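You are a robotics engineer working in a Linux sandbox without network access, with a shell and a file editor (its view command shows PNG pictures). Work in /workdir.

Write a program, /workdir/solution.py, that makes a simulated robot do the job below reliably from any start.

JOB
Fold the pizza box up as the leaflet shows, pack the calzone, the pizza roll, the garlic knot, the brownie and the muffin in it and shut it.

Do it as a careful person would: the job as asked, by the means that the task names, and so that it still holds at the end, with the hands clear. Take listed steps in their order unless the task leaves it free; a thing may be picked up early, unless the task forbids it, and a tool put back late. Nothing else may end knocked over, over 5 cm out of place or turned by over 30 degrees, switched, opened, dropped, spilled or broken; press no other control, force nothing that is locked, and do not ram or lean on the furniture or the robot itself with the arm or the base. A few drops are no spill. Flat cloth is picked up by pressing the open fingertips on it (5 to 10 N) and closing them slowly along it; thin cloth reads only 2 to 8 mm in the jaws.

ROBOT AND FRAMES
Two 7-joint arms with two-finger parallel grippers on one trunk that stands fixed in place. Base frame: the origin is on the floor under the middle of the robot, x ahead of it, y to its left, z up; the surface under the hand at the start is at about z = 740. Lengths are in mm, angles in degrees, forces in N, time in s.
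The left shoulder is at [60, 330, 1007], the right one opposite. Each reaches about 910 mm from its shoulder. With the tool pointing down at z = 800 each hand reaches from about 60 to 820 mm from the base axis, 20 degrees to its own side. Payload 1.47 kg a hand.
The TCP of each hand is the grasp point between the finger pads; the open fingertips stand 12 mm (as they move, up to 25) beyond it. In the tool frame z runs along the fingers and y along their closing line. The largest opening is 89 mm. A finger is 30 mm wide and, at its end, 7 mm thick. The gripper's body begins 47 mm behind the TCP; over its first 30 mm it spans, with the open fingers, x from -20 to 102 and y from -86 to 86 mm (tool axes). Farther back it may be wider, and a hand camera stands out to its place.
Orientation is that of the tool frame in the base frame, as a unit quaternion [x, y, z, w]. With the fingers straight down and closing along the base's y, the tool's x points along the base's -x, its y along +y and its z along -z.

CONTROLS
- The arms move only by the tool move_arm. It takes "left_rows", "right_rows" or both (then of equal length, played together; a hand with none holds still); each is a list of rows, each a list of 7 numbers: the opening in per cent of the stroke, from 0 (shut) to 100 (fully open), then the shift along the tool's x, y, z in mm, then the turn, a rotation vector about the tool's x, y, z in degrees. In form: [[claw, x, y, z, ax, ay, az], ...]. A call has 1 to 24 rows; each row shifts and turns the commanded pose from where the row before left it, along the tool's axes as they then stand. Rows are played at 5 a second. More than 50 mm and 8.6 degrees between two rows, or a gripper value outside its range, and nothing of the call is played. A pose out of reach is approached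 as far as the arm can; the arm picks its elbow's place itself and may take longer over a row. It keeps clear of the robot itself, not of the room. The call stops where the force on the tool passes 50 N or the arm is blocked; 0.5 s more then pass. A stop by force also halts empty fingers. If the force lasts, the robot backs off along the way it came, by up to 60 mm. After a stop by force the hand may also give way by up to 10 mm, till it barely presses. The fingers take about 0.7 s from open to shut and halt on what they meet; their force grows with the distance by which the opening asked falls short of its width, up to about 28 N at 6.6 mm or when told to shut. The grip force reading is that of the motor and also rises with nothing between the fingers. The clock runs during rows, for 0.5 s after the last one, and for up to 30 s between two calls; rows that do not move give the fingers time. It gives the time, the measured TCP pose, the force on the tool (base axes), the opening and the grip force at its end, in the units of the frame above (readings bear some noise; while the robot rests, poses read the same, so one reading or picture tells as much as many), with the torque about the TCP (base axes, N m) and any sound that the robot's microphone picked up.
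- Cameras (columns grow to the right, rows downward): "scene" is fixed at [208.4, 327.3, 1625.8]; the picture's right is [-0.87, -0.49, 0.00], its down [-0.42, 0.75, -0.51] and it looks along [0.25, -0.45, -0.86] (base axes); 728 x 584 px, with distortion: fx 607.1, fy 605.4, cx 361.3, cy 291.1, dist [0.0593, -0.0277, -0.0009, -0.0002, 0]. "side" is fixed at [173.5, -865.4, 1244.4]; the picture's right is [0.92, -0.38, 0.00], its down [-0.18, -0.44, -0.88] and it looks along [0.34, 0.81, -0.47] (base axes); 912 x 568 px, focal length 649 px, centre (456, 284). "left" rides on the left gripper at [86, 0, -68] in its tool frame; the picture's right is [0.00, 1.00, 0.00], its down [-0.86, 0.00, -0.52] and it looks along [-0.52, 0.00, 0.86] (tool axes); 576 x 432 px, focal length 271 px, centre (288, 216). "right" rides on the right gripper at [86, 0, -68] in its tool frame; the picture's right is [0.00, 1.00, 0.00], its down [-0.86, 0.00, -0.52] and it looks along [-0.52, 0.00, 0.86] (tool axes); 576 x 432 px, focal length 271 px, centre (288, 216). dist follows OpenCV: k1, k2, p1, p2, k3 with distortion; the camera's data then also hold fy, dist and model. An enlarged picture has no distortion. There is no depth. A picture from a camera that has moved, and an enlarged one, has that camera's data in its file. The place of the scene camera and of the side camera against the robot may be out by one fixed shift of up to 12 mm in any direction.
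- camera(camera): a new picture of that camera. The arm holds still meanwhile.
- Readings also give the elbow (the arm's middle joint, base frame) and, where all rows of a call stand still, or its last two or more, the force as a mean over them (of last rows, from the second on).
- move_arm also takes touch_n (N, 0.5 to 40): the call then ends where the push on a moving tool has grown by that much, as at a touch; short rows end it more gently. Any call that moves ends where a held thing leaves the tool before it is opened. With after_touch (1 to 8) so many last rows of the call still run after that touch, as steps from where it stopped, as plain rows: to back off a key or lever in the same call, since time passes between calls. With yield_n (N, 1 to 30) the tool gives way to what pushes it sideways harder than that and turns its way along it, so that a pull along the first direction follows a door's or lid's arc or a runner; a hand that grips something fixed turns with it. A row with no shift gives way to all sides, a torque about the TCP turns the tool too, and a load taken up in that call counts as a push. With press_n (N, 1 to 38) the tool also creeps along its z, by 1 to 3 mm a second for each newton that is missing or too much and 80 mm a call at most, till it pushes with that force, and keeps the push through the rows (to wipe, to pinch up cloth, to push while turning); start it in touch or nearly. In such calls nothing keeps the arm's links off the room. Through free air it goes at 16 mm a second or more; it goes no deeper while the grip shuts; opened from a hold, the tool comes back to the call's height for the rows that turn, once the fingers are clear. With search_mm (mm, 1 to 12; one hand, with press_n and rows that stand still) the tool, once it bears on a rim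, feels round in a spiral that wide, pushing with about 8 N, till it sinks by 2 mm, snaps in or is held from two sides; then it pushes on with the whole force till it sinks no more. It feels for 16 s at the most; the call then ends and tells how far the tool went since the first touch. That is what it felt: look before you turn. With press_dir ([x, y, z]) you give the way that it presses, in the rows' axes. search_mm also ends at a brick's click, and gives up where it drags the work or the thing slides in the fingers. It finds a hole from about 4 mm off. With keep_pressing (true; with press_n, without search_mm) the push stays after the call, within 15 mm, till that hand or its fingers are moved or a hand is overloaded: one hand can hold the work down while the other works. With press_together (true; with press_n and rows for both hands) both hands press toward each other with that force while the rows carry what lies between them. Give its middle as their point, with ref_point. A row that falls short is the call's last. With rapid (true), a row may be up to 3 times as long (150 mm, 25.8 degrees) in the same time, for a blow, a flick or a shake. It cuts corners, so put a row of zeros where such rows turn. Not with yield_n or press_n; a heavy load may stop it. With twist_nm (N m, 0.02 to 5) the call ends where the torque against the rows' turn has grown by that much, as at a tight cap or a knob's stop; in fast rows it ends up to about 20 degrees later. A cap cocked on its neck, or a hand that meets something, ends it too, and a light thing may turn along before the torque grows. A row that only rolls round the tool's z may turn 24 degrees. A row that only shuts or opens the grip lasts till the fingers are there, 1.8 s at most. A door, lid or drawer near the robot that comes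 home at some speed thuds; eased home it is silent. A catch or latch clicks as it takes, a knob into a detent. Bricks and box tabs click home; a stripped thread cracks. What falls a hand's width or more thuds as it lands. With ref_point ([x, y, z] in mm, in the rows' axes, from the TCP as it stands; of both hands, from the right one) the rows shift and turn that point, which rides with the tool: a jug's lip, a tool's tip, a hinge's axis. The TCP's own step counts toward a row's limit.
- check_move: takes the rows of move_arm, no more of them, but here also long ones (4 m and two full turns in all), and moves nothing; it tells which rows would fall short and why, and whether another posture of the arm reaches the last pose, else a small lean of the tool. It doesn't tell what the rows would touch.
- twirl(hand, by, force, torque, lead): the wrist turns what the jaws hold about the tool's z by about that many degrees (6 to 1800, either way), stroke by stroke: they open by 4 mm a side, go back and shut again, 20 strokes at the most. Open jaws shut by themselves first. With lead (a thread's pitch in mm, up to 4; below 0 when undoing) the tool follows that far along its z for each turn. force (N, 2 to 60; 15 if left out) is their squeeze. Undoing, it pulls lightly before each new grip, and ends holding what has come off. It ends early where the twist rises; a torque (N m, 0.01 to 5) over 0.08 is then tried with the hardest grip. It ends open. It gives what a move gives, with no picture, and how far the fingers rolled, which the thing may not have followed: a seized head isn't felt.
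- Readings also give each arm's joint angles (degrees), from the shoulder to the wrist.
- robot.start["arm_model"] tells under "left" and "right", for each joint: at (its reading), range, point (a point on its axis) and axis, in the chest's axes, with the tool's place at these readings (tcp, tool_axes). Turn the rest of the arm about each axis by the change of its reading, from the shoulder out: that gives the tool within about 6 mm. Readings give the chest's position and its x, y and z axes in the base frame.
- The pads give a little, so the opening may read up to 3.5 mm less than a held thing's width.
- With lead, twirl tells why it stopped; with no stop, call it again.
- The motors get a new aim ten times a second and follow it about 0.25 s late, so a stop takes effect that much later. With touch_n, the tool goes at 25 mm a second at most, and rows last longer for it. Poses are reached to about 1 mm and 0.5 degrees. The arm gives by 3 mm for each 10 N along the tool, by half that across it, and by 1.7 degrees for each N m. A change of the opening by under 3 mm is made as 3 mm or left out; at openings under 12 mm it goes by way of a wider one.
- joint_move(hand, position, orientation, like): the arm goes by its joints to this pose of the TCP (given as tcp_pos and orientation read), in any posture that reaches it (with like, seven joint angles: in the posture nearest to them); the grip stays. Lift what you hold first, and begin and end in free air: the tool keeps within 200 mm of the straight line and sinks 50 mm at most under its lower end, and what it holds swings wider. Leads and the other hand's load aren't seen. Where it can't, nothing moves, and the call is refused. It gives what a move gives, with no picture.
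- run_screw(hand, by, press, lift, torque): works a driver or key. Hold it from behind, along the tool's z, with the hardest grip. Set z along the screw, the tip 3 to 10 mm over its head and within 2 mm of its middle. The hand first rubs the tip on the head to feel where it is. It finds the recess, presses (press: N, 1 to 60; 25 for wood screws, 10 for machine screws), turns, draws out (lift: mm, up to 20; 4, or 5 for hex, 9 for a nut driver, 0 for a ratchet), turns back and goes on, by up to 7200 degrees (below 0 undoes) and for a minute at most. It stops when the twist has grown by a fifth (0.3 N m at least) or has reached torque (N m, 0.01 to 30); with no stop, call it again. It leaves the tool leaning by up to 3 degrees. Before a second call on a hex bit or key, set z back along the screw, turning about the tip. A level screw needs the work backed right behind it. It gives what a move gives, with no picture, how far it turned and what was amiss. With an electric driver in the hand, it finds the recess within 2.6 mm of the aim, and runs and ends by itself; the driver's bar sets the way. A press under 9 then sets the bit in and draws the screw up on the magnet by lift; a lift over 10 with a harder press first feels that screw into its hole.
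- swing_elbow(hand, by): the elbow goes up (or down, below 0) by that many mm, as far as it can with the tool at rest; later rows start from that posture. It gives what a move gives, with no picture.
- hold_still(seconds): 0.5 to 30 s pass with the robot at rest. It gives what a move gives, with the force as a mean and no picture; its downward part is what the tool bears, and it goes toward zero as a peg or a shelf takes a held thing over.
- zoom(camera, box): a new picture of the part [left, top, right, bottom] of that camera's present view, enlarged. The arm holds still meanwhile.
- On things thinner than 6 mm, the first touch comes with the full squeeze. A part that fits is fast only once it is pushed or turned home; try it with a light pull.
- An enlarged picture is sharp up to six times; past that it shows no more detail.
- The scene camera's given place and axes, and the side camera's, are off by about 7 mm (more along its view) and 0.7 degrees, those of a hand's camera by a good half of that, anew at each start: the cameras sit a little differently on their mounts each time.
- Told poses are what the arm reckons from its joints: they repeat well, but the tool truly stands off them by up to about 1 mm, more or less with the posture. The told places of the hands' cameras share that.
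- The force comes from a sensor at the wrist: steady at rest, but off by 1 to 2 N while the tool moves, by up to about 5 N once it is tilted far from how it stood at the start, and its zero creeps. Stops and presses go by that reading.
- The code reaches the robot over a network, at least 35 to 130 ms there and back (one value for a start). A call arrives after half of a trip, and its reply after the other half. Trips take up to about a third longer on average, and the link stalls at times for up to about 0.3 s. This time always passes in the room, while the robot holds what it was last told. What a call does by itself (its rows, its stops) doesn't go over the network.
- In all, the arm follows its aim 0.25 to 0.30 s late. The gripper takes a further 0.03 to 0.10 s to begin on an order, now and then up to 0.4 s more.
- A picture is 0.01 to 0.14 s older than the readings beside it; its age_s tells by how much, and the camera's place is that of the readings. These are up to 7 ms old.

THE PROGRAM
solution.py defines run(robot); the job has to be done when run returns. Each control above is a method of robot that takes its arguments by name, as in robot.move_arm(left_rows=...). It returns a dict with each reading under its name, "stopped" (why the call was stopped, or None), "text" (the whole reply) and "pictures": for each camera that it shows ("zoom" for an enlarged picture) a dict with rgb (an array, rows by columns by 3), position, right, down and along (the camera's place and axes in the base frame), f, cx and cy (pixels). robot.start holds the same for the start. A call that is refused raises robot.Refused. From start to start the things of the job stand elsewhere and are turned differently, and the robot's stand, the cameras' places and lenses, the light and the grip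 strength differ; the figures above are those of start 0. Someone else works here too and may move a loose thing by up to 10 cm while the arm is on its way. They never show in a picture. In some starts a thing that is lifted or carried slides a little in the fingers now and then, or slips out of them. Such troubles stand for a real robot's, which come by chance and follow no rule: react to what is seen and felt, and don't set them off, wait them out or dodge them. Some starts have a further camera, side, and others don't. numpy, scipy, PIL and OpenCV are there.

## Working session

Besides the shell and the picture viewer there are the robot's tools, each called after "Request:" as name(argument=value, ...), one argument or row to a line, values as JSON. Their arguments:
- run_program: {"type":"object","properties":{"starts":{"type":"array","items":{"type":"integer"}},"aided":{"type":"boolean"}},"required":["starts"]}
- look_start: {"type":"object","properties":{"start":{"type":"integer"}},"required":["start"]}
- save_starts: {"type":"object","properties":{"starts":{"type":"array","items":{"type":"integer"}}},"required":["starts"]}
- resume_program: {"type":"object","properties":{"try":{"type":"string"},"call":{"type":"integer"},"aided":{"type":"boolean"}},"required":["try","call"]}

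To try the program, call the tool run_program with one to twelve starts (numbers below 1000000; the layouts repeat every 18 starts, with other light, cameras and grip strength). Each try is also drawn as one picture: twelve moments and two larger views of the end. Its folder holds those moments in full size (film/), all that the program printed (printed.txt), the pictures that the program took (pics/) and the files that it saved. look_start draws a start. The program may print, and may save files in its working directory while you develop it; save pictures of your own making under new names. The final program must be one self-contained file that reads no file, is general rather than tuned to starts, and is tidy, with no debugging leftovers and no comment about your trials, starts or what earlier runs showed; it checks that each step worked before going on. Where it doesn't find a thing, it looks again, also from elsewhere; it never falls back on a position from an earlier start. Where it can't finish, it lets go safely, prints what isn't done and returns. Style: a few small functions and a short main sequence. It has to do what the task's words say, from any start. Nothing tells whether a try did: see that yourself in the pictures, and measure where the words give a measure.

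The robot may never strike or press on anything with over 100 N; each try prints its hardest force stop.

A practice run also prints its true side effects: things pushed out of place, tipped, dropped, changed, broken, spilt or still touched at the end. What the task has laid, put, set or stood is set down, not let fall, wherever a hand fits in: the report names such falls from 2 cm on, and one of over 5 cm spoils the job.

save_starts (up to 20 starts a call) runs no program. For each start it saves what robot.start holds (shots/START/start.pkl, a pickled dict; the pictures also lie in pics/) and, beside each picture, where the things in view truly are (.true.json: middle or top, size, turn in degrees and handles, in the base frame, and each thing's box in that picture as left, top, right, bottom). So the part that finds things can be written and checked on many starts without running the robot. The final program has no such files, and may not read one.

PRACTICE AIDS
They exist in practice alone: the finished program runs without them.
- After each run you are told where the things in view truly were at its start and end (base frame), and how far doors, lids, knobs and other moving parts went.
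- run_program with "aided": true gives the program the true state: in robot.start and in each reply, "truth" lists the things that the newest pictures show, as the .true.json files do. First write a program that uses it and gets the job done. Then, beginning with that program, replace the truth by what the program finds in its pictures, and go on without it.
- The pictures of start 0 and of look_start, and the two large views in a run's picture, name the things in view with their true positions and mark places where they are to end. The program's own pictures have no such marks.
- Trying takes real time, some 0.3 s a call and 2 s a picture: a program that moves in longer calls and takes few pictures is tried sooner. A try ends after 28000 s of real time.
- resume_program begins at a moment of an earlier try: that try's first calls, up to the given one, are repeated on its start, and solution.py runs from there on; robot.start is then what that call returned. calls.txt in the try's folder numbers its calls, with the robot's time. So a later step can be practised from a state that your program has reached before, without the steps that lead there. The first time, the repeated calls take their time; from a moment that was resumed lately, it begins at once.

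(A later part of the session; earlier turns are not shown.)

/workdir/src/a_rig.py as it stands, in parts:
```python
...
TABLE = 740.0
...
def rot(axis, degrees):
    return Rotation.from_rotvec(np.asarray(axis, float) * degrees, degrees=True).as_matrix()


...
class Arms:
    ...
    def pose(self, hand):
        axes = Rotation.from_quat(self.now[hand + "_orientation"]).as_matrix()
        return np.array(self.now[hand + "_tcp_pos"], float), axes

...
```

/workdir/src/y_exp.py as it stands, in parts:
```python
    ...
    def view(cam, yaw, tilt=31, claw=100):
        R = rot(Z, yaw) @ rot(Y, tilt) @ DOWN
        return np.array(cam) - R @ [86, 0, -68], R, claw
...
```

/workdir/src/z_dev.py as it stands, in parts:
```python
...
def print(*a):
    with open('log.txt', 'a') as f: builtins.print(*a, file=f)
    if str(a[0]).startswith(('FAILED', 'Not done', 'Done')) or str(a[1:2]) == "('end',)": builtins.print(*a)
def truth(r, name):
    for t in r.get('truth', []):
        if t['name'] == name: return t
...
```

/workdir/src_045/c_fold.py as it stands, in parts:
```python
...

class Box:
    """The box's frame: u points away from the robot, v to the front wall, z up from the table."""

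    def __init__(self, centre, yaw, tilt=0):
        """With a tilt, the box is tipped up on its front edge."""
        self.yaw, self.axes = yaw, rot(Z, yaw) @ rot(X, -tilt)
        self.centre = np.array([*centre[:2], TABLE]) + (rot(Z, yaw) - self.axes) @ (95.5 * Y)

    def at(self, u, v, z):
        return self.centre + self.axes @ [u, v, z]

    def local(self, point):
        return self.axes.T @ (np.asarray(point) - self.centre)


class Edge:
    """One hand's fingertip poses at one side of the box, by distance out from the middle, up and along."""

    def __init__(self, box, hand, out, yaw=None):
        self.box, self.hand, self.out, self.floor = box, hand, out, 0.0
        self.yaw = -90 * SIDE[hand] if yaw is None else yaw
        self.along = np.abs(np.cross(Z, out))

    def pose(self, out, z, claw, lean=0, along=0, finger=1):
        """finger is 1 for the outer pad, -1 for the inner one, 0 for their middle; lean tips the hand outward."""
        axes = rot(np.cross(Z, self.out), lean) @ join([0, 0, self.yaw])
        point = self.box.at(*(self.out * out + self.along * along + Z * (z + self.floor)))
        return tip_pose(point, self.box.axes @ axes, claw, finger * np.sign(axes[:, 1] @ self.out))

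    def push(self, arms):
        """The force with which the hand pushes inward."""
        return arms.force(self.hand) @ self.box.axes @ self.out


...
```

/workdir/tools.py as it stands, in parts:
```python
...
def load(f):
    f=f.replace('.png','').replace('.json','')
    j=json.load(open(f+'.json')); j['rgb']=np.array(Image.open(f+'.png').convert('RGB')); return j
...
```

Request:
run_program(
  starts=[22,26,29,25,39,104],
  aided=true,
)

```text
start 22: the program ran to its end; ended at 29 s after 22 calls; force stops 0; side effects: none; picture: runs/048_start22/film.png
truly, at the start (base frame, mm): pizza box middle [351.0, -175.0, 741.0], turned -179.0 degrees; calzone middle [315.0, 192.0, 764.0], turned -89.0 degrees; pizza box inside top [351.0, -176.0, 743.0], turned -179.0 degrees; pizza roll middle [417.0, 196.0, 763.0], turned -89.0 degrees; garlic knot middle [519.0, 197.0, 763.0], turned -89.0 degrees; brownie middle [367.0, 123.0, 763.0], turned -89.0 degrees; muffin middle [469.0, 125.0, 766.0], turned -89.0 degrees; pizza box left front ear middle [459.0, -54.0, 741.0], turned to -0.0 degrees (shut 90.0, open 0.0); pizza box left side middle [462.0, -172.0, 741.0], turned to 0.0 degrees (shut 90.0, open 0.0); pizza box front wall middle [349.0, -59.0, 741.0], turned to -0.0 degrees (shut 90.0, open 0.0); pizza box wall top middle [348.0, -34.0, 741.0], turned to 0.0 degrees (shut 90.0, open 0.0); pizza box inner wall middle [348.0, -9.0, 741.0], turned to 0.0 degrees (shut 90.0, open 0.0); pizza box right front ear middle [238.0, -59.0, 741.0], turned to -0.0 degrees (shut 90.0, open 0.0); bread board middle [417.0, 160.0, 746.0], turned -89.0 degrees; pizza box left back ear middle [464.0, -287.0, 741.0], turned to 0.0 degrees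 (shut 90.0, open 0.0); pizza box right side middle [240.0, -177.0, 741.0], turned to 0.0 degrees (shut 90.0, open 0.0)
truly, at the end (base frame, mm): pizza box middle [351.0, -175.0, 741.0], turned -179.0 degrees; calzone middle [315.0, 192.0, 764.0], turned -89.0 degrees; pizza box inside top [351.0, -176.0, 743.0], turned -179.0 degrees; pizza roll middle [417.0, 196.0, 763.0], turned -89.0 degrees; garlic knot middle [519.0, 197.0, 763.0], turned -89.0 degrees; brownie middle [367.0, 123.0, 763.0], turned -89.0 degrees; muffin middle [469.0, 125.0, 766.0], turned -89.0 degrees; bread board middle [417.0, 160.0, 746.0], turned -89.0 degrees; pizza box inner wall middle [348.0, -9.0, 741.0], turned to 0.0 degrees (shut 90.0, open 0.0); dishtowel middle [677.0, 156.0, 768.0], its own corners [[634.0, 176.0, 741.0], [664.0, 237.0, 766.0], [632.0, 220.0, 768.0], [717.0, 38.0, 754.0]], 16% lying open; pizza box lid middle [356.0, -401.0, 741.0], turned to 0.0 degrees (shut 90.0, open 0.0); pizza box lid flap middle [358.0, -507.0, 741.0], turned to 0.0 degrees (shut 90.0, open 0.0); pizza box wall top middle [348.0, -34.0, 741.0], turned to 0.0 degrees (shut 90.0, open 0.0); pizza box right lid wing middle [255.0, -406.0, 741.0], turned to 0.0 degrees (shut 90.0, open 0.0); pizza box left front ear middle [459.0, -54.0, 741.0], turned to -0.0 degrees (shut 90.0, open 0.0); pizza box front wall middle [349.0, -59.0, 741.0], turned to -0.0 degrees (shut 90.0, open 0.0)
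truly, parts that move: pizza box left front ear turns from 90 (shut) to 0 (open) degrees: -0 at the start, -0 to -0 on the way, -0 at the end; pizza box left side turns from 90 (shut) to 0 (open) degrees: 0 at the start, 0 to 0 on the way, 0 at the end; pizza box front wall turns from 90 (shut) to 0 (open) degrees: -0 at the start, -0 to -0 on the way, -0 at the end; pizza box wall top turns from 90 (shut) to 0 (open) degrees: 0 at the start, 0 to 0 on the way, 0 at the end; pizza box inner wall turns from 90 (shut) to 0 (open) degrees: 0 at the start, 0 to 0 on the way, 0 at the end; pizza box right front ear turns from 90 (shut) to 0 (open) degrees: -0 at the start, -0 to -0 on the way, -0 at the end; pizza box left back ear turns from 90 (shut) to 0 (open) degrees: 0 at the start, 0 to 0 on the way, 0 at the end; pizza box right side turns from 90 (shut) to 0 (open) degrees: 0 at the start, 0 to 0 on the way, 0 at the end
== end call 22 t 29.1

start 26: the program ran to its end; ended at 32 s after 22 calls; force stops 0; side effects: none; picture: runs/048_start26/film.png
truly, at the start (base frame, mm): pizza box middle [516.0, -141.0, 741.0], turned 166.0 degrees; calzone middle [330.0, 195.0, 764.0], turned -92.0 degrees; pizza box inside top [516.0, -142.0, 743.0], turned 166.0 degrees; pizza roll middle [432.0, 194.0, 763.0], turned -92.0 degrees; garlic knot middle [534.0, 190.0, 763.0], turned -92.0 degrees; brownie middle [378.0, 124.0, 763.0], turned -92.0 degrees; muffin middle [480.0, 120.0, 766.0], turned -92.0 degrees; pizza box right side middle [409.0, -115.0, 741.0], turned to 0.0 degrees (shut 90.0, open 0.0); pizza box right back ear middle [381.0, -226.0, 741.0], turned to 0.0 degrees (shut 90.0, open 0.0); pizza box back wall middle [489.0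, -253.0, 741.0], turned to -0.0 degrees (shut 90.0, open 0.0); pizza box right front ear middle [437.0, 0.0, 741.0], turned to -0.0 degrees (shut 90.0, open 0.0); bread board middle [431.0, 158.0, 746.0], turned -92.0 degrees; dishtowel middle [677.0, 156.0, 768.0], its own corners [[634.0, 176.0, 741.0], [664.0, 237.0, 766.0], [632.0, 220.0, 768.0], [717.0, 38.0, 754.0]], 16% lying open; pizza box front wall middle [544.0, -28.0, 741.0], turned to -0.0 degrees (shut 90.0, open 0.0); pizza box wall top middle [549.0, -4.0, 741.0], turned to 0.0 degrees (shut 90.0, open 0.0); pizza box left side middle [624.0, -167.0, 741.0], turned to 0.0 degrees (shut 90.0, open 0.0)
truly, at the end (base frame, mm): pizza box middle [516.0, -141.0, 741.0], turned 166.0 degrees; calzone middle [330.0, 195.0, 764.0], turned -92.0 degrees; pizza box inside top [516.0, -142.0, 743.0], turned 166.0 degrees; pizza roll middle [432.0, 194.0, 763.0], turned -92.0 degrees; garlic knot middle [534.0, 190.0, 763.0], turned -92.0 degrees; brownie middle [378.0, 124.0, 763.0], turned -92.0 degrees; muffin middle [480.0, 120.0, 766.0], turned -92.0 degrees; bread board middle [431.0, 158.0, 746.0], turned -92.0 degrees; pizza box right front ear middle [437.0, 0.0, 741.0], turned to -0.0 degrees (shut 90.0, open 0.0); pizza box inner wall middle [555.0, 20.0, 741.0], turned to 0.0 degrees (shut 90.0, open 0.0); pizza box wall top middle [549.0, -4.0, 741.0], turned to 0.0 degrees (shut 90.0, open 0.0); dishtowel middle [677.0, 156.0, 768.0], its own corners [[634.0, 176.0, 741.0], [664.0, 237.0, 766.0], [632.0, 220.0, 768.0], [717.0, 38.0, 754.0]], 16% lying open; pizza box front wall middle [544.0, -28.0, 741.0], turned to -0.0 degrees (shut 90.0, open 0.0); pizza box lid flap middle [437.0, -464.0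, 741.0], turned to 0.0 degrees (shut 90.0, open 0.0); pizza box right lid wing middle [363.0, -339.0, 741.0], turned to 0.0 degrees (shut 90.0, open 0.0); pizza box lid middle [462.0, -361.0, 741.0], turned to 0.0 degrees (shut 90.0, open 0.0)
truly, parts that move: pizza box right side turns from 90 (shut) to 0 (open) degrees: 0 at the start, 0 to 0 on the way, 0 at the end; pizza box right back ear turns from 90 (shut) to 0 (open) degrees: 0 at the start, 0 to 0 on the way, 0 at the end; pizza box back wall turns from 90 (shut) to 0 (open) degrees: -0 at the start, -0 to -0 on the way, -0 at the end; pizza box right front ear turns from 90 (shut) to 0 (open) degrees: -0 at the start, -0 to -0 on the way, -0 at the end; pizza box front wall turns from 90 (shut) to 0 (open) degrees: -0 at the start, -0 to -0 on the way, -0 at the end; pizza box wall top turns from 90 (shut) to 0 (open) degrees: 0 at the start, 0 to 0 on the way, 0 at the end; pizza box left side turns from 90 (shut) to 0 (open) degrees: 0 at the start, 0 to 0 on the way, 0 at the end; pizza box lid flap turns from 90 (shut) to 0 (open) degrees: 0 at the start, 0 to 0 on the way, 0 at the end
== end call 22 t 31.8

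start 29: the program ran to its end; ended at 31 s after 22 calls; force stops 0; side effects: none; picture: runs/048_start29/film.png
truly, at the start (base frame, mm): pizza box middle [474.0, -133.0, 741.0], turned 159.0 degrees; calzone middle [302.0, 183.0, 764.0], turned -71.0 degrees; pizza box inside top [474.0, -134.0, 743.0], turned 159.0 degrees; pizza roll middle [398.0, 219.0, 763.0], turned -71.0 degrees; garlic knot middle [495.0, 252.0, 763.0], turned -71.0 degrees; brownie middle [373.0, 134.0, 763.0], turned -71.0 degrees; muffin middle [469.0, 167.0, 766.0], turned -71.0 degrees; pizza box front wall middle [515.0, -24.0, 741.0], turned to -0.0 degrees (shut 90.0, open 0.0); pizza box wall top middle [524.0, -1.0, 741.0], turned to 0.0 degrees (shut 90.0, open 0.0); pizza box right side middle [371.0, -93.0, 741.0], turned to 0.0 degrees (shut 90.0, open 0.0); pizza box right front ear middle [413.0, 17.0, 741.0], turned to -0.0 degrees (shut 90.0, open 0.0); pizza box inner wall middle [533.0, 22.0, 741.0], turned to 0.0 degrees (shut 90.0, open 0.0); pizza box left side middle [578.0, -172.0, 741.0], turned to 0.0 degrees (shut 90.0, open 0.0); pizza box left front ear middle [619.0, -62.0, 741.0], turned to -0.0 degrees (shut 90.0, open 0.0); pizza box back wall middle [433.0, -241.0, 741.0], turned to -0.0 degrees (shut 90.0, open 0.0); pizza box right back ear middle [330.0, -201.0, 741.0], turned to 0.0 degrees (shut 90.0, open 0.0)
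truly, at the end (base frame, mm): pizza box middle [474.0, -133.0, 741.0], turned 159.0 degrees; calzone middle [302.0, 183.0, 764.0], turned -71.0 degrees; pizza box inside top [474.0, -134.0, 743.0], turned 159.0 degrees; pizza roll middle [398.0, 219.0, 763.0], turned -71.0 degrees; garlic knot middle [495.0, 252.0, 763.0], turned -71.0 degrees; brownie middle [373.0, 134.0, 763.0], turned -71.0 degrees; muffin middle [489.0, 191.0, 766.0], turned -68.0 degrees; bread board middle [410.0, 185.0, 746.0], turned -71.0 degrees; pizza box right front ear middle [413.0, 17.0, 741.0], turned to -0.0 degrees (shut 90.0, open 0.0); pizza box inner wall middle [533.0, 22.0, 741.0], turned to 0.0 degrees (shut 90.0, open 0.0); pizza box wall top middle [524.0, -1.0, 741.0], turned to 0.0 degrees (shut 90.0, open 0.0); dishtowel middle [677.0, 156.0, 768.0], its own corners [[634.0, 176.0, 741.0], [664.0, 237.0, 766.0], [632.0, 220.0, 768.0], [717.0, 38.0, 754.0]], 16% lying open; pizza box lid flap middle [356.0, -443.0, 741.0], turned to 0.0 degrees (shut 90.0, open 0.0); pizza box front wall middle [515.0, -24.0, 741.0], turned to -0.0 degrees (shut 90.0, open 0.0); pizza box lid middle [393.0, -344.0, 741.0], turned to 0.0 degrees (shut 90.0, open 0.0); pizza box right lid wing middle [298.0, -311.0, 741.0], turned to 0.0 degrees (shut 90.0, open 0.0)
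truly, parts that move: pizza box front wall turns from 90 (shut) to 0 (open) degrees: -0 at the start, -0 to -0 on the way, -0 at the end; pizza box wall top turns from 90 (shut) to 0 (open) degrees: 0 at the start, 0 to 0 on the way, 0 at the end; pizza box right side turns from 90 (shut) to 0 (open) degrees: 0 at the start, 0 to 0 on the way, 0 at the end; pizza box right front ear turns from 90 (shut) to 0 (open) degrees: -0 at the start, -0 to -0 on the way, -0 at the end; pizza box inner wall turns from 90 (shut) to 0 (open) degrees: 0 at the start, 0 to 0 on the way, 0 at the end; pizza box left side turns from 90 (shut) to 0 (open) degrees: 0 at the start, 0 to 0 on the way, 0 at the end; pizza box left front ear turns from 90 (shut) to 0 (open) degrees: -0 at the start, -0 to -0 on the way, -0 at the end; pizza box back wall turns from 90 (shut) to 0 (open) degrees: -0 at the start, -0 to -0 on the way, -0 at the end
== end call 22 t 30.7

start 25: the program ran to its end; ended at 32 s after 22 calls; force stops 0; side effects: none; picture: runs/048_start25/film.png
truly, at the start (base frame, mm): pizza box middle [450.0, -160.0, 741.0], turned 170.0 degrees; calzone middle [325.0, 204.0, 764.0], turned -87.0 degrees; pizza box inside top [450.0, -161.0, 743.0], turned 170.0 degrees; pizza roll middle [427.0, 213.0, 763.0], turned -87.0 degrees; garlic knot middle [529.0, 218.0, 763.0], turned -87.0 degrees; brownie middle [379.0, 138.0, 763.0], turned -87.0 degrees; muffin middle [481.0, 144.0, 766.0], turned -87.0 degrees; bread board middle [429.0, 177.0, 746.0], turned -87.0 degrees; pizza box right side middle [341.0, -141.0, 741.0], turned to 0.0 degrees (shut 90.0, open 0.0); pizza box right front ear middle [361.0, -25.0, 741.0], turned to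 -0.0 degrees (shut 90.0, open 0.0); pizza box front wall middle [470.0, -46.0, 741.0], turned to -0.0 degrees (shut 90.0, open 0.0); pizza box wall top middle [474.0, -21.0, 741.0], turned to 0.0 degrees (shut 90.0, open 0.0); pizza box inner wall middle [478.0, 3.0, 741.0], turned to 0.0 degrees (shut 90.0, open 0.0); pizza box right back ear middle [322.0, -254.0, 741.0], turned to 0.0 degrees (shut 90.0, open 0.0); pizza box back wall middle [430.0, -274.0, 741.0], turned to -0.0 degrees (shut 90.0, open 0.0); dishtowel middle [677.0, 156.0, 768.0], its own corners [[634.0, 176.0, 741.0], [664.0, 237.0, 766.0], [632.0, 220.0, 768.0], [717.0, 38.0, 754.0]], 16% lying open
truly, at the end (base frame, mm): pizza box middle [450.0, -160.0, 741.0], turned 170.0 degrees; calzone middle [325.0, 204.0, 764.0], turned -87.0 degrees; pizza box inside top [450.0, -161.0, 743.0], turned 170.0 degrees; pizza roll middle [427.0, 213.0, 763.0], turned -87.0 degrees; garlic knot middle [529.0, 218.0, 763.0], turned -87.0 degrees; brownie middle [379.0, 138.0, 763.0], turned -87.0 degrees; muffin middle [537.0, 151.0, 766.0], turned -95.0 degrees; bread board middle [429.0, 177.0, 746.0], turned -87.0 degrees; pizza box inner wall middle [478.0, 3.0, 741.0], turned to 0.0 degrees (shut 90.0, open 0.0); pizza box wall top middle [474.0, -21.0, 741.0], turned to 0.0 degrees (shut 90.0, open 0.0); pizza box right front ear middle [361.0, -25.0, 741.0], turned to -0.0 degrees (shut 90.0, open 0.0); dishtowel middle [677.0, 156.0, 768.0], its own corners [[634.0, 176.0, 741.0], [664.0, 237.0, 766.0], [632.0, 220.0, 768.0], [717.0, 38.0, 754.0]], 16% lying open; pizza box lid flap middle [393.0, -487.0, 741.0], turned to 0.0 degrees (shut 90.0, open 0.0); pizza box front wall middle [470.0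, -46.0, 741.0], turned to -0.0 degrees (shut 90.0, open 0.0); pizza box right lid wing middle [311.0, -368.0, 741.0], turned to 0.0 degrees (shut 90.0, open 0.0); pizza box lid middle [411.0, -383.0, 741.0], turned to 0.0 degrees (shut 90.0, open 0.0)
truly, parts that move: pizza box right side turns from 90 (shut) to 0 (open) degrees: 0 at the start, 0 to 0 on the way, 0 at the end; pizza box right front ear turns from 90 (shut) to 0 (open) degrees: -0 at the start, -0 to -0 on the way, -0 at the end; pizza box front wall turns from 90 (shut) to 0 (open) degrees: -0 at the start, -0 to -0 on the way, -0 at the end; pizza box wall top turns from 90 (shut) to 0 (open) degrees: 0 at the start, 0 to 0 on the way, 0 at the end; pizza box inner wall turns from 90 (shut) to 0 (open) degrees: 0 at the start, 0 to 0 on the way, 0 at the end; pizza box right back ear turns from 90 (shut) to 0 (open) degrees: 0 at the start, 0 to 0 on the way, 0 at the end; pizza box back wall turns from 90 (shut) to 0 (open) degrees: -0 at the start, -0 to -0 on the way, -0 at the end; pizza box lid flap turns from 90 (shut) to 0 (open) degrees: 0 at the start, 0 to 0 on the way, 0 at the end
== end call 22 t 31.4

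start 39: the program ran to its end; ended at 30 s after 22 calls; force stops 0; side effects: none; picture: runs/048_start39/film.png
truly, at the start (base frame, mm): pizza box middle [438.0, -147.0, 741.0], turned 179.0 degrees; calzone middle [314.0, 191.0, 764.0], turned -82.0 degrees; pizza box inside top [438.0, -149.0, 743.0], turned 179.0 degrees; pizza roll middle [415.0, 209.0, 763.0], turned -82.0 degrees; garlic knot middle [516.0, 223.0, 763.0], turned -82.0 degrees; brownie middle [374.0, 130.0, 763.0], turned -82.0 degrees; muffin middle [475.0, 145.0, 766.0], turned -82.0 degrees; bread board middle [420.0, 173.0, 746.0], turned -82.0 degrees; dishtowel middle [677.0, 156.0, 768.0], its own corners [[634.0, 176.0, 741.0], [664.0, 237.0, 766.0], [632.0, 220.0, 768.0], [717.0, 38.0, 754.0]], 16% lying open; pizza box left side middle [549.0, -149.0, 741.0], turned to 0.0 degrees (shut 90.0, open 0.0); pizza box front wall middle [440.0, -31.0, 741.0], turned to -0.0 degrees (shut 90.0, open 0.0); pizza box right side middle [328.0, -146.0, 741.0], turned to 0.0 degrees (shut 90.0, open 0.0); pizza box back wall middle [437.0, -263.0, 741.0], turned to -0.0 degrees (shut 90.0, open 0.0); pizza box wall top middle [440.0, -7.0, 741.0], turned to 0.0 degrees (shut 90.0, open 0.0); pizza box inner wall middle [440.0, 18.0, 741.0], turned to 0.0 degrees (shut 90.0, open 0.0); pizza box left front ear middle [550.0, -31.0, 741.0], turned to -0.0 degrees (shut 90.0, open 0.0)
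truly, at the end (base frame, mm): pizza box middle [438.0, -147.0, 741.0], turned 179.0 degrees; calzone middle [314.0, 191.0, 764.0], turned -82.0 degrees; pizza box inside top [438.0, -149.0, 743.0], turned 179.0 degrees; pizza roll middle [415.0, 209.0, 763.0], turned -82.0 degrees; garlic knot middle [516.0, 223.0, 763.0], turned -82.0 degrees; brownie middle [374.0, 130.0, 763.0], turned -82.0 degrees; muffin middle [475.0, 145.0, 766.0], turned -82.0 degrees; bread board middle [420.0, 173.0, 746.0], turned -82.0 degrees; pizza box inner wall middle [440.0, 18.0, 741.0], turned to 0.0 degrees (shut 90.0, open 0.0); pizza box wall top middle [440.0, -7.0, 741.0], turned to 0.0 degrees (shut 90.0, open 0.0); pizza box front wall middle [440.0, -31.0, 741.0], turned to -0.0 degrees (shut 90.0, open 0.0); dishtowel middle [677.0, 156.0, 768.0], its own corners [[634.0, 176.0, 741.0], [664.0, 237.0, 766.0], [632.0, 220.0, 768.0], [717.0, 38.0, 754.0]], 16% lying open; pizza box right front ear middle [329.0, -28.0, 741.0], turned to -0.0 degrees (shut 90.0, open 0.0); pizza box right lid wing middle [334.0, -375.0, 741.0], turned to 0.0 degrees (shut 90.0, open 0.0); pizza box lid flap middle [434.0, -480.0, 741.0], turned to 0.0 degrees (shut 90.0, open 0.0); pizza box lid middle [435.0, -373.0, 741.0], turned to 0.0 degrees (shut 90.0, open 0.0)
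truly, parts that move: pizza box left side turns from 90 (shut) to 0 (open) degrees: 0 at the start, 0 to 0 on the way, 0 at the end; pizza box front wall turns from 90 (shut) to 0 (open) degrees: -0 at the start, -0 to -0 on the way, -0 at the end; pizza box right side turns from 90 (shut) to 0 (open) degrees: 0 at the start, 0 to 0 on the way, 0 at the end; pizza box back wall turns from 90 (shut) to 0 (open) degrees: -0 at the start, -0 to -0 on the way, -0 at the end; pizza box wall top turns from 90 (shut) to 0 (open) degrees: 0 at the start, 0 to 0 on the way, 0 at the end; pizza box inner wall turns from 90 (shut) to 0 (open) degrees: 0 at the start, 0 to 0 on the way, 0 at the end; pizza box left front ear turns from 90 (shut) to 0 (open) degrees: -0 at the start, -0 to -0 on the way, -0 at the end; pizza box right lid wing turns from 90 (shut) to 0 (open) degrees: 0 at the start, 0 to 0 on the way, 0 at the end
== end call 22 t 29.3

start 104: the program ran to its end; ended at 31 s after 22 calls; force stops 0; side effects: none; picture: runs/048_start104/film.png
truly, at the start (base frame, mm): pizza box middle [438.0, -112.0, 741.0], turned 158.0 degrees; calzone middle [317.0, 218.0, 764.0], turned -94.0 degrees; pizza box inside top [437.0, -114.0, 743.0], turned 158.0 degrees; pizza roll middle [419.0, 215.0, 763.0], turned -94.0 degrees; garlic knot middle [520.0, 209.0, 763.0], turned -94.0 degrees; brownie middle [363.0, 147.0, 763.0], turned -94.0 degrees; muffin middle [465.0, 140.0, 766.0], turned -94.0 degrees; pizza box back wall middle [394.0, -219.0, 741.0], turned to -0.0 degrees (shut 90.0, open 0.0); pizza box left side middle [541.0, -154.0, 741.0], turned to 0.0 degrees (shut 90.0, open 0.0); pizza box right side middle [336.0,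 -71.0, 741.0], turned to 0.0 degrees (shut 90.0, open 0.0); pizza box left back ear middle [497.0, -260.0, 741.0], turned to 0.0 degrees (shut 90.0, open 0.0); pizza box front wall middle [482.0, -5.0, 741.0], turned to -0.0 degrees (shut 90.0, open 0.0); pizza box right back ear middle [292.0, -177.0, 741.0], turned to 0.0 degrees (shut 90.0, open 0.0); pizza box wall top middle [491.0, 18.0, 741.0], turned to 0.0 degrees (shut 90.0, open 0.0); pizza box left front ear middle [585.0, -45.0, 741.0], turned to -0.0 degrees (shut 90.0, open 0.0); pizza box right front ear middle [380.0, 39.0, 741.0], turned to -0.0 degrees (shut 90.0, open 0.0)
truly, at the end (base frame, mm): pizza box middle [438.0, -112.0, 741.0], turned 158.0 degrees; calzone middle [317.0, 218.0, 764.0], turned -94.0 degrees; pizza box inside top [437.0, -114.0, 743.0], turned 158.0 degrees; pizza roll middle [419.0, 215.0, 763.0], turned -94.0 degrees; garlic knot middle [520.0, 209.0, 763.0], turned -94.0 degrees; brownie middle [363.0, 147.0, 763.0], turned -94.0 degrees; muffin middle [465.0, 140.0, 766.0], turned -94.0 degrees; bread board middle [416.0, 179.0, 746.0], turned -94.0 degrees; pizza box right front ear middle [380.0, 39.0, 741.0], turned to -0.0 degrees (shut 90.0, open 0.0); pizza box inner wall middle [500.0, 41.0, 741.0], turned to 0.0 degrees (shut 90.0, open 0.0); pizza box wall top middle [491.0, 18.0, 741.0], turned to 0.0 degrees (shut 90.0, open 0.0); pizza box front wall middle [482.0, -5.0, 741.0], turned to -0.0 degrees (shut 90.0, open 0.0); dishtowel middle [677.0, 156.0, 768.0], its own corners [[634.0, 176.0, 741.0], [664.0, 237.0, 766.0], [632.0, 220.0, 768.0], [717.0, 38.0, 754.0]], 16% lying open; pizza box lid flap middle [313.0, -420.0, 741.0], turned to 0.0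 degrees (shut 90.0, open 0.0); pizza box lid middle [353.0, -322.0, 741.0], turned to 0.0 degrees (shut 90.0, open 0.0); pizza box left lid wing middle [446.0, -363.0, 741.0], turned to 0.0 degrees (shut 90.0, open 0.0)
truly, parts that move: pizza box back wall turns from 90 (shut) to 0 (open) degrees: -0 at the start, -0 to -0 on the way, -0 at the end; pizza box left side turns from 90 (shut) to 0 (open) degrees: 0 at the start, 0 to 0 on the way, 0 at the end; pizza box right side turns from 90 (shut) to 0 (open) degrees: 0 at the start, 0 to 0 on the way, 0 at the end; pizza box left back ear turns from 90 (shut) to 0 (open) degrees: 0 at the start, 0 to 0 on the way, 0 at the end; pizza box front wall turns from 90 (shut) to 0 (open) degrees: -0 at the start, -0 to -0 on the way, -0 at the end; pizza box right back ear turns from 90 (shut) to 0 (open) degrees: 0 at the start, 0 to 0 on the way, 0 at the end; pizza box wall top turns from 90 (shut) to 0 (open) degrees: 0 at the start, 0 to 0 on the way, 0 at the end; pizza box left front ear turns from 90 (shut) to 0 (open) degrees: -0 at the start, -0 to -0 on the way, -0 at the end
== end call 22 t 30.5
```

```bash
cd /workdir
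python3 - <<'E'
import pickle,numpy as np,cv2
rows=[]
for s in (22,25):
    V=pickle.load(open(f'/workdir/runs/048_start{s}/views.pkl','rb'))
    ims=[v['pic']['rgb'] for v in V]
    rows.append(np.hstack(ims[:3])); rows.append(np.hstack([ims[4],ims[6],ims[8]]))
    print([[ (t['centre']) for t in v['truth'] if t['name']=='muffin'] for v in V])
cv2.imwrite('/workdir/v/a.png',np.vstack(rows)[...,::-1])
E
```

```text
[[[469.0, 125.0, 766.0]], [[469.0, 125.0, 766.0]], [[469.0, 125.0, 766.0]], [[469.0, 125.0, 766.0]], [[469.0, 125.0, 766.0]], [[469.0, 125.0, 766.0]], [[469.0, 125.0, 766.0]], [[469.0, 125.0, 766.0]], [[469.0, 125.0, 766.0]]]
[[[481.0, 144.0, 766.0]], [[481.0, 144.0, 766.0]], [[481.0, 144.0, 766.0]], [[481.0, 144.0, 766.0]], [[481.0, 144.0, 766.0]], [[481.0, 144.0, 766.0]], [[481.0, 144.0, 766.0]], [[481.0, 144.0, 766.0]], [[537.0, 151.0, 766.0]]]
```

View /workdir/v/a.png

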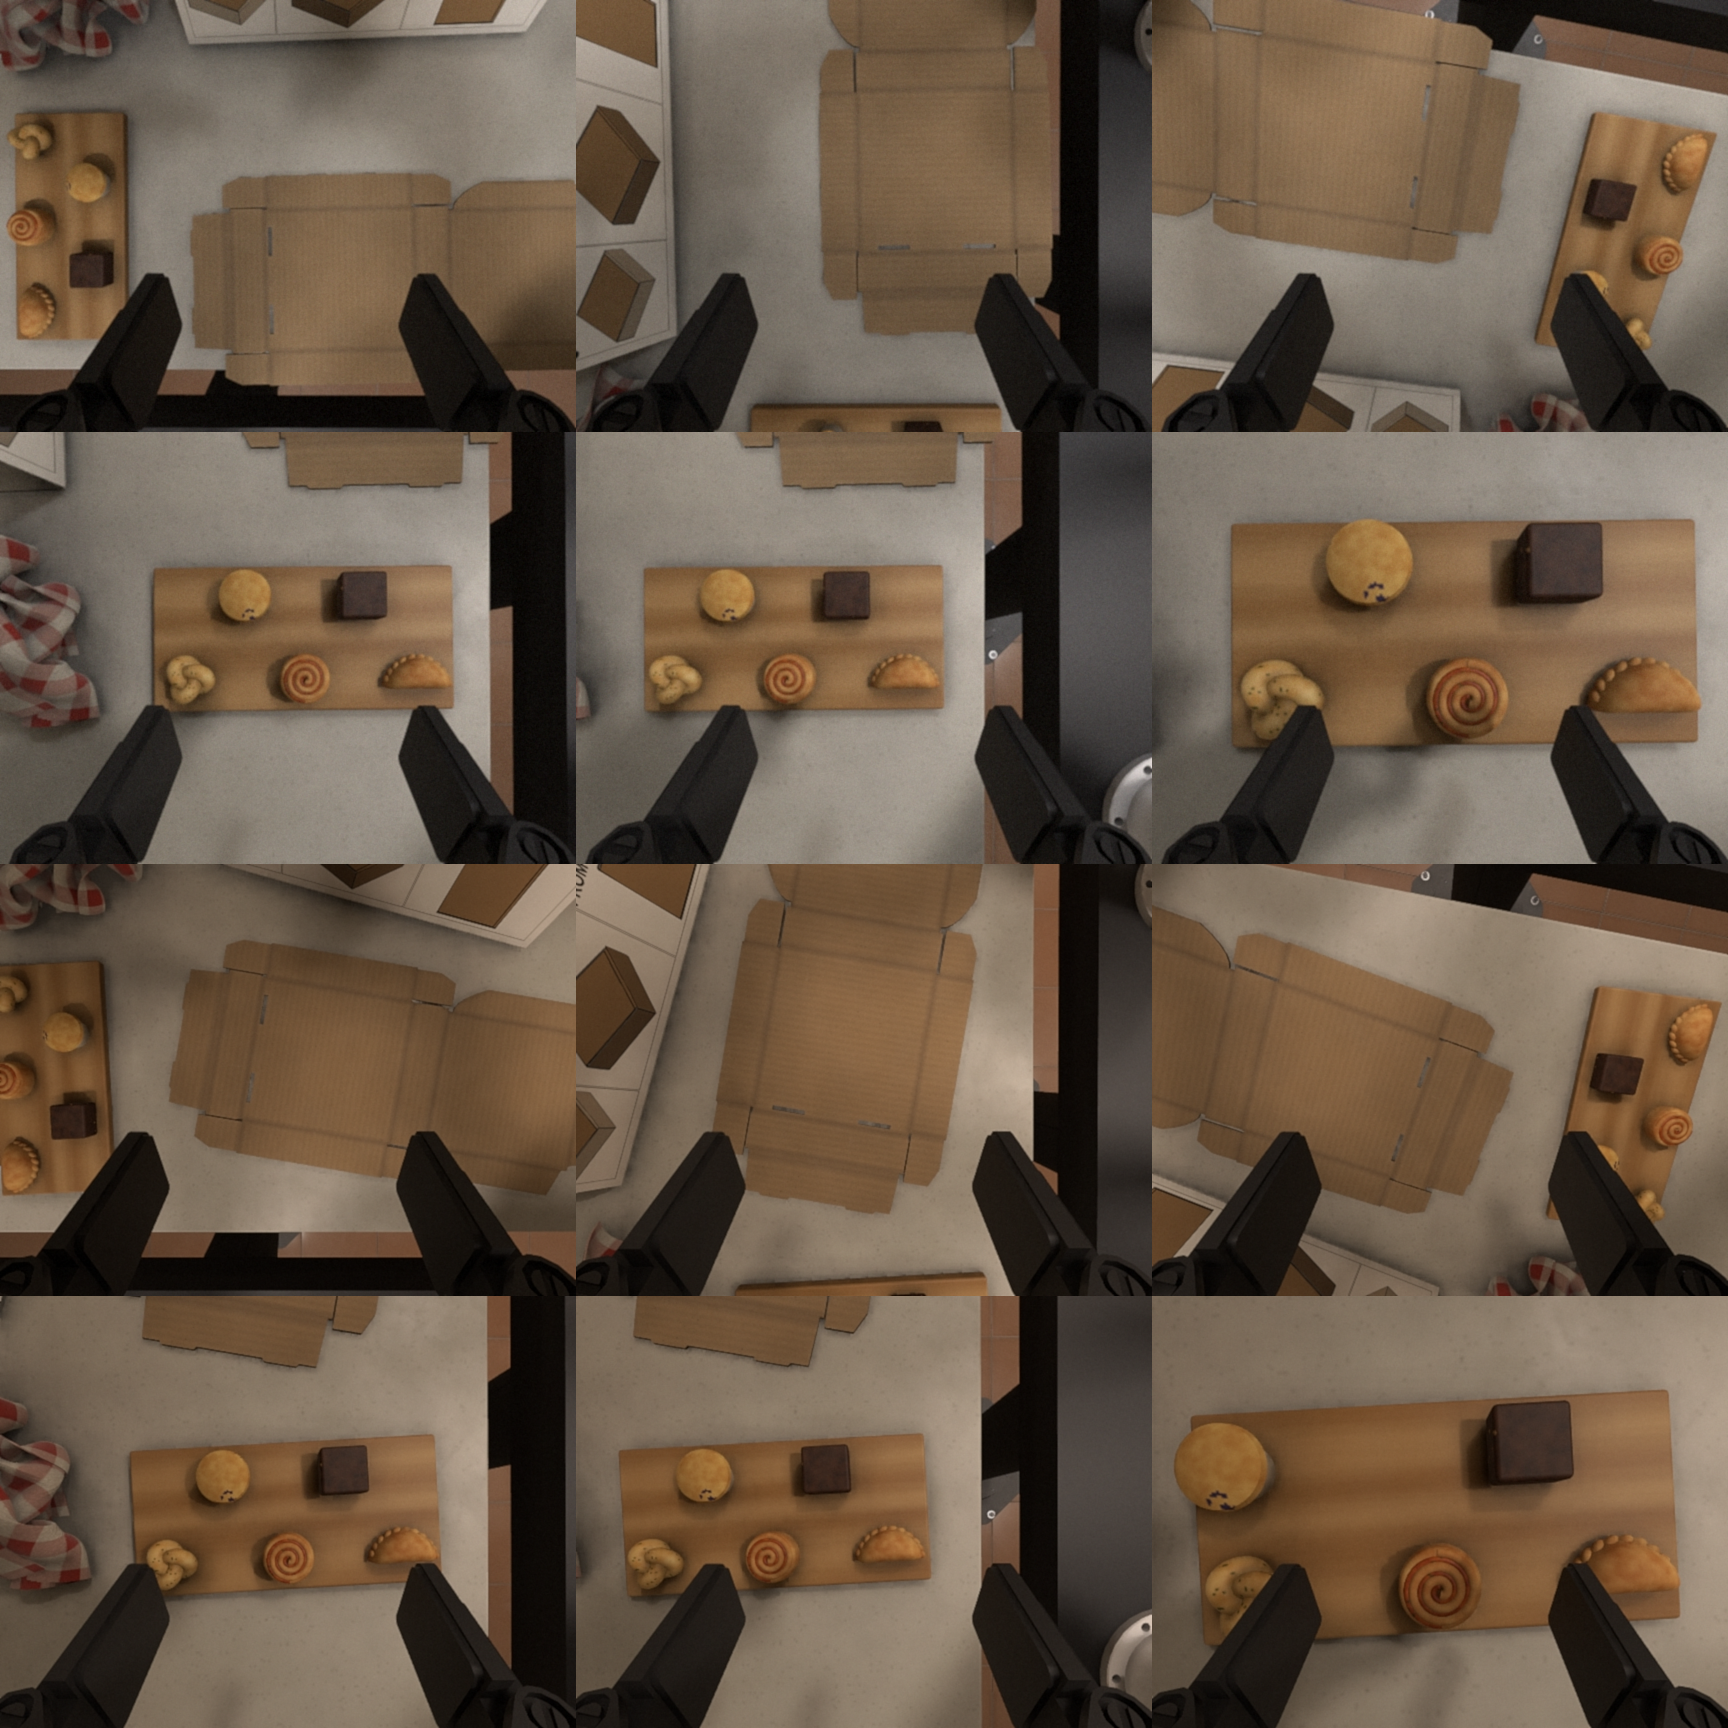

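```bash
cd /workdir; python3 - <<'E'
s=open('src/c_fold.py').read()
a=s.index('class Box:'); b=s.index('class Edge:')
box=s[a:b]
open('src/c_fold.py','w').write(s[:a]+s[b:])
box=box.replace("return self.centre + self.axes @ [u, v, z]","return self.centre + self.axes @ [u, v, z]")
open('src/b_see.py','w').write('''

# ---------------------------------------------------------------- seeing the box

'''+box+'''def outline(z, *segments):
    """Points (u, v, z) and outward normals along these edges of the far half and their mirror images."""
    points, normals = [], []
    for u0, v0, u1, v1 in segments:
        length = np.hypot(u1 - u0, v1 - v0)
        count = int(length / 7) + 1
        points += list(np.linspace((u0, v0, z), (u1, v1, z), count))
        normals += [((v0 - v1) / length, (u1 - u0) / length, 0)] * count
    return [np.r_[half, np.multiply(half, [-1, 1, 1])] for half in (points, normals)]


BLANK = outline(2, (4, 183, 27, 183), (36, 186, 59, 186), (68, 183, 78, 183), (81.8, 179, 84.1, 150),
                (95, 145.5, 115, 145.5), (119, 143, 126.7, 128.5), (128, 122, 128, 96), (130, 87, 130, -87),
                (128, -96, 128, -117), (126.7, -123.3, 119, -140), (117.5, -188, 117.5, -290),
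                (77, -318, 67.5, -345), (62, -348, 4, -348))
RIM = outline(45, (4, 96, 82, 96), (90.5, 86, 90.5, -80))


class View:
    """A picture from a hand's camera; mount is the camera's error of place (mm) and turn (degrees)."""

    def __init__(self, picture, mount):
        told = np.column_stack([picture[name] for name in ("right", "down", "along")])
        self.position, self.axes = picture["position"] + told @ mount[:3], told @ rot(mount[3:], 1)
        self.picture = picture

    def pixels(self, points):
        seen = (points - self.position) @ self.axes
        middle = np.array([self.picture["cx"], self.picture["cy"]]) - 0.5
        return seen[..., :2] / np.maximum(seen[..., 2:], 1) * self.picture["f"] + middle

    def sample(self, field, points):
        """The values of a picture-sized field at these points in the room; NaN outside the picture."""
        columns, rows = np.moveaxis(self.pixels(points), -1, 0)
        return ndimage.map_coordinates(field, [rows, columns], order=1, cval=np.nan)

    def brownness(self):
        """High on card, low on the table, NaN on the black fingers."""
        red, _, blue = cv2.GaussianBlur(self.picture["rgb"].astype(np.float32), (0, 0), 0.8).transpose(2, 0, 1)
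        return np.where(red > 0.3 * np.median(red), (red - blue) / (red + blue + 10), np.nan)


def placed(pose, points):
    """Points of the box's frame in the room, for the box's pose (x, y, yaw)."""
    return points @ rot(Z, pose[2]).T + [pose[0], pose[1], TABLE]


def rough_pose(view, shape, guess, span):
    """The pose within span (mm, degrees) of the guess with most brown inside the outline and least outside."""
    field, (points, normals) = view.brownness(), (part[::2] for part in shape)
    steps = np.arange(-span[0], span[0] + 1, 7)
    shifts = np.stack(np.meshgrid(steps, steps, [0]), -1).reshape(-1, 1, 3)
    best = []
    for yaw in guess[2] + np.arange(-span[1], span[1] + 1, 3):
        inside, outside = (view.sample(field, placed((*guess[:2], yaw), points + by * normals) + shifts)
                           for by in (-8, 8))
        scores = np.nansum(np.clip(inside - outside, -0.15, 0.15), axis=1)
        best.append((scores.max(), *(guess[:2] + shifts[scores.argmax(), 0, :2]), yaw))
    return np.array(max(best)[1:])


def edge_points(view, shape, pose, reach):
    """The outline's points with an edge of card within reach, that edge's pixels, and the normals there per mm."""
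    points, normals = shape
    offsets = np.arange(-reach - 2, reach + 2.01, 0.25)
    profiles = view.sample(view.brownness(), placed(pose, points[:, None] + offsets[:, None] * normals[:, None]))
    falls = np.nan_to_num(profiles[:, :-16] - profiles[:, 16:])
    weights = np.maximum(falls - 0.6 * falls.max(axis=1, keepdims=True), 0) + 1e-9
    offset = weights @ offsets[8:-8] / weights.sum(axis=1)
    good = (falls.max(axis=1) > 0.09) & np.isfinite(profiles).all(axis=1)
    found, aside, beyond = (view.pixels(placed(pose, points + offset[:, None] * normals + by))[good]
                            for by in (0, np.cross(Z, normals), normals))
    across = (aside - found)[:, ::-1] * [1, -1]
    return points[good], found, across / np.sum(across * (beyond - found), axis=1, keepdims=True)


def fit_pose(pictures, shape, pose, mount, calibrate):
    """Fits the outline to the pictures' edges. Gives the pose, the mount and the least share of it that was seen."""
    def misses(values, edges):
        moved = mount + values[3:]
        return [np.sum((View(picture, moved).pixels(placed(values[:3], points)) - found) * across, axis=1)
                for picture, (points, found, across) in zip(pictures, edges)]

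    stiffness = np.repeat([0.15, 1.5], 3) if calibrate else np.full(6, 100)
    values = np.r_[pose, np.zeros(6)]
    for reach in (14, 8, 4):
        edges = [edge_points(View(picture, mount + values[3:]), shape, values[:3], reach) for picture in pictures]
        values = optimize.least_squares(lambda x: np.concatenate([*misses(x, edges), x[3:] * stiffness]),
                                        values, loss="soft_l1", f_scale=0.5).x
    share = min(np.sum(np.abs(miss) < 1.5) for miss in misses(values, edges)) / len(shape[0])
    return values[:3], mount + values[3:], share
''')
E
cat > t.py <<'E'
import pickle,time
exec(open('src/a_rig.py').read()+open('src/b_see.py').read())
np.set_printoptions(precision=2,suppress=True,linewidth=200)
for s in (22,26,29,25,39,104):
    V=pickle.load(open(f'runs/048_start{s}/views.pkl','rb')); P=[v['pic'] for v in V[:3]]
    T=[t for t in V[0]['truth'] if t['name']=='pizza box'][0]; tr=np.r_[T['centre'][:2],T['yaw']%360-180]
    t0=time.time(); m=np.zeros(6)
    g=rough_pose(View(P[0],m),BLANK,np.array([430,-135,0.]),(150,45)); t1=time.time()
    p,m,sh=fit_pose(P,BLANK,g,m,True)
    print(s,'rough',g-tr,'fit',p-tr,'mount',m,round(sh,2),round(t1-t0,1),round(time.time()-t1,1))
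    for pic in P:
        a=fit_pose([pic],BLANK,g,np.zeros(6),False); b=fit_pose([pic],BLANK,g,m,False)
        print('     raw',a[0]-tr,round(a[2],2),'cal',b[0]-tr,round(b[2],2))
    for idx in ((0,1),(0,2)):
        print('     two',idx,fit_pose([P[i] for i in idx],BLANK,g,np.zeros(6),True)[0]-p)
    pickle.dump(m,open(f'runs/048_start{s}/mount.pkl','wb'))
E
python3 t.py
```

```text
22 rough [-1.  2. -1.] fit [ 2.15 -0.63  0.6 ] mount [-2.18 -0.3  11.99  0.16  0.15 -0.67] 0.37 1.5 0.1
     raw [ 1.53  3.25 -0.09] 0.44 cal [ 2.08 -0.61  0.6 ] 0.52
     raw [1.94 6.18 0.17] 0.34 cal [ 2.28 -0.92  0.6 ] 0.37
     raw [3.78 4.18 0.06] 0.37 cal [ 2.15 -0.44  0.65] 0.47
     two (0, 1) [-0.58  0.78 -0.65]
     two (0, 2) [-0.93  0.8  -0.52]
26 rough [ 2.  3. -1.] fit [1.33 1.85 2.05] mount [ 0.18 -4.87 10.11 -0.28  0.57 -1.4 ] 0.66 1.1 0.1
     raw [-7.83  7.58  0.06] 0.26 cal [1.23 1.78 1.97] 0.87
     raw [5.32 8.08 0.49] 0.36 cal [1.35 1.2  2.14] 0.66
     raw [-4.66 -3.18  0.67] 0.55 cal [1.33 2.31 2.1 ] 0.66
     two (0, 1) [-0.62 -2.6  -1.43]
     two (0, 2) [-1.66 -2.   -1.55]
29 rough [2. 2. 0.] fit [-1.18  0.17 -0.1 ] mount [-4.64 -1.94 12.48 -0.05  0.13  0.2 ] 0.68 1.1 0.1
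     raw [5.61 0.02 0.08] 0.43 cal [-1.26  0.22 -0.06] 0.83
     raw [-5.81  9.46  0.09] 0.38 cal [-1.3  -0.36 -0.13] 0.68
     raw [0.22 9.99 0.04] 0.43 cal [-1.07  0.41 -0.13] 0.7
     two (0, 1) [-0.15 -0.13  0.23]
     two (0, 2) [1.57 1.18 1.85]
25 rough [5. 8. 1.] fit [0.02 0.83 0.37] mount [ 1.5   3.08 17.29  0.1   0.03  0.01] 0.62 1.0 0.1
     raw [11.72  8.19  0.3 ] 0.38 cal [-0.06  0.85  0.34] 0.78
     raw [-2.49  6.26  0.4 ] 0.33 cal [-0.02 -0.21  0.4 ] 0.63
     raw [-5.79  3.97  0.48] 0.34 cal [0.1  1.39 0.46] 0.62
     two (0, 1) [-0.62 -0.62 -0.01]
     two (0, 2) [0.36 0.31 0.28]
39 rough [3. 2. 1.] fit [-0.32 -0.81  0.26] mount [ 1.1  -0.03  9.47 -0.3  -0.43  0.09] 0.67 1.2 0.1
     raw [5.21 1.27 0.65] 0.45 cal [-0.38 -0.76  0.27] 0.8
     raw [-4.72  1.48  0.03] 0.41 cal [-0.26 -1.17  0.26] 0.67
     raw [-4.16  3.04  0.3 ] 0.41 cal [-0.31 -0.55  0.26] 0.67
     two (0, 1) [-0.17 -0.27  0.09]
     two (0, 2) [0.14 0.09 0.16]
104 rough [ 3. -5.  1.] fit [ 0.08 -0.02  1.01] mount [-3.28  2.67  0.64 -0.12  0.05 -1.09] 0.66 1.2 0.1
     raw [ 3.61 -2.92 -0.02] 0.87 cal [0.04 0.05 1.06] 0.87
     raw [-2.85 -3.64 -0.06] 0.66 cal [-0.01 -0.36  1.01] 0.66
     raw [-5.03  2.34 -0.16] 0.69 cal [0.18 0.12 0.95] 0.69
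     two (0, 1) [-0.19 -0.69 -1.06]
     two (0, 2) [1.22 0.02 2.18]
```

```bash
cd /workdir; cat > t.py <<'E'
import pickle,time
exec(open('src/a_rig.py').read()+open('src/b_see.py').read())
np.set_printoptions(precision=2,suppress=True,linewidth=200)
ims=[]
for s in (26,25,104):
    V=pickle.load(open(f'runs/048_start{s}/views.pkl','rb')); P=[v['pic'] for v in V[:3]]
    print([(p['position'],p['f'],p['cx'],p['cy'],p.get('dist'),p.get('age_s')) for p in P])
    T=[t for t in V[0]['truth'] if t['name']=='pizza box'][0]; tr=np.r_[T['centre'][:2],T['yaw']%360-180]
    row=[]
    for pic in P:
        v=View(pic,np.zeros(6)); im=pic['rgb'].copy()
        for q in v.pixels(placed(tr,BLANK[0])): cv2.circle(im,tuple(np.round(q).astype(int)),1,(0,0,255),-1)
        row.append(im)
    ims.append(np.hstack(row))
cv2.imwrite('v/a.png',np.vstack(ims)[...,::-1])
E
python3 t.py
```

```text
[(array([ 431.1, -109.9, 1091.5]), 270.8, 288.0, 216.0, None, 0.031), (array([ 430.2, -121.7, 1060.8]), 270.8, 288.0, 216.0, None, 0.032), (array([ 359.2,  -59.8, 1061.3]), 270.8, 288.0, 216.0, None, 0.047)]
[(array([ 430.7, -110.4, 1090.9]), 270.8, 288.0, 216.0, None, 0.107), (array([ 430.5, -121. , 1060.9]), 270.8, 288.0, 216.0, None, 0.125), (array([ 359.7,  -59.7, 1060.8]), 270.8, 288.0, 216.0, None, 0.109)]
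[(array([ 430.8, -109. , 1091.6]), 270.8, 288.0, 216.0, None, 0.047), (array([ 431. , -119.3, 1062. ]), 270.8, 288.0, 216.0, None, 0.047), (array([ 359.7,  -59.3, 1061.5]), 270.8, 288.0, 216.0, None, 0.042)]
```

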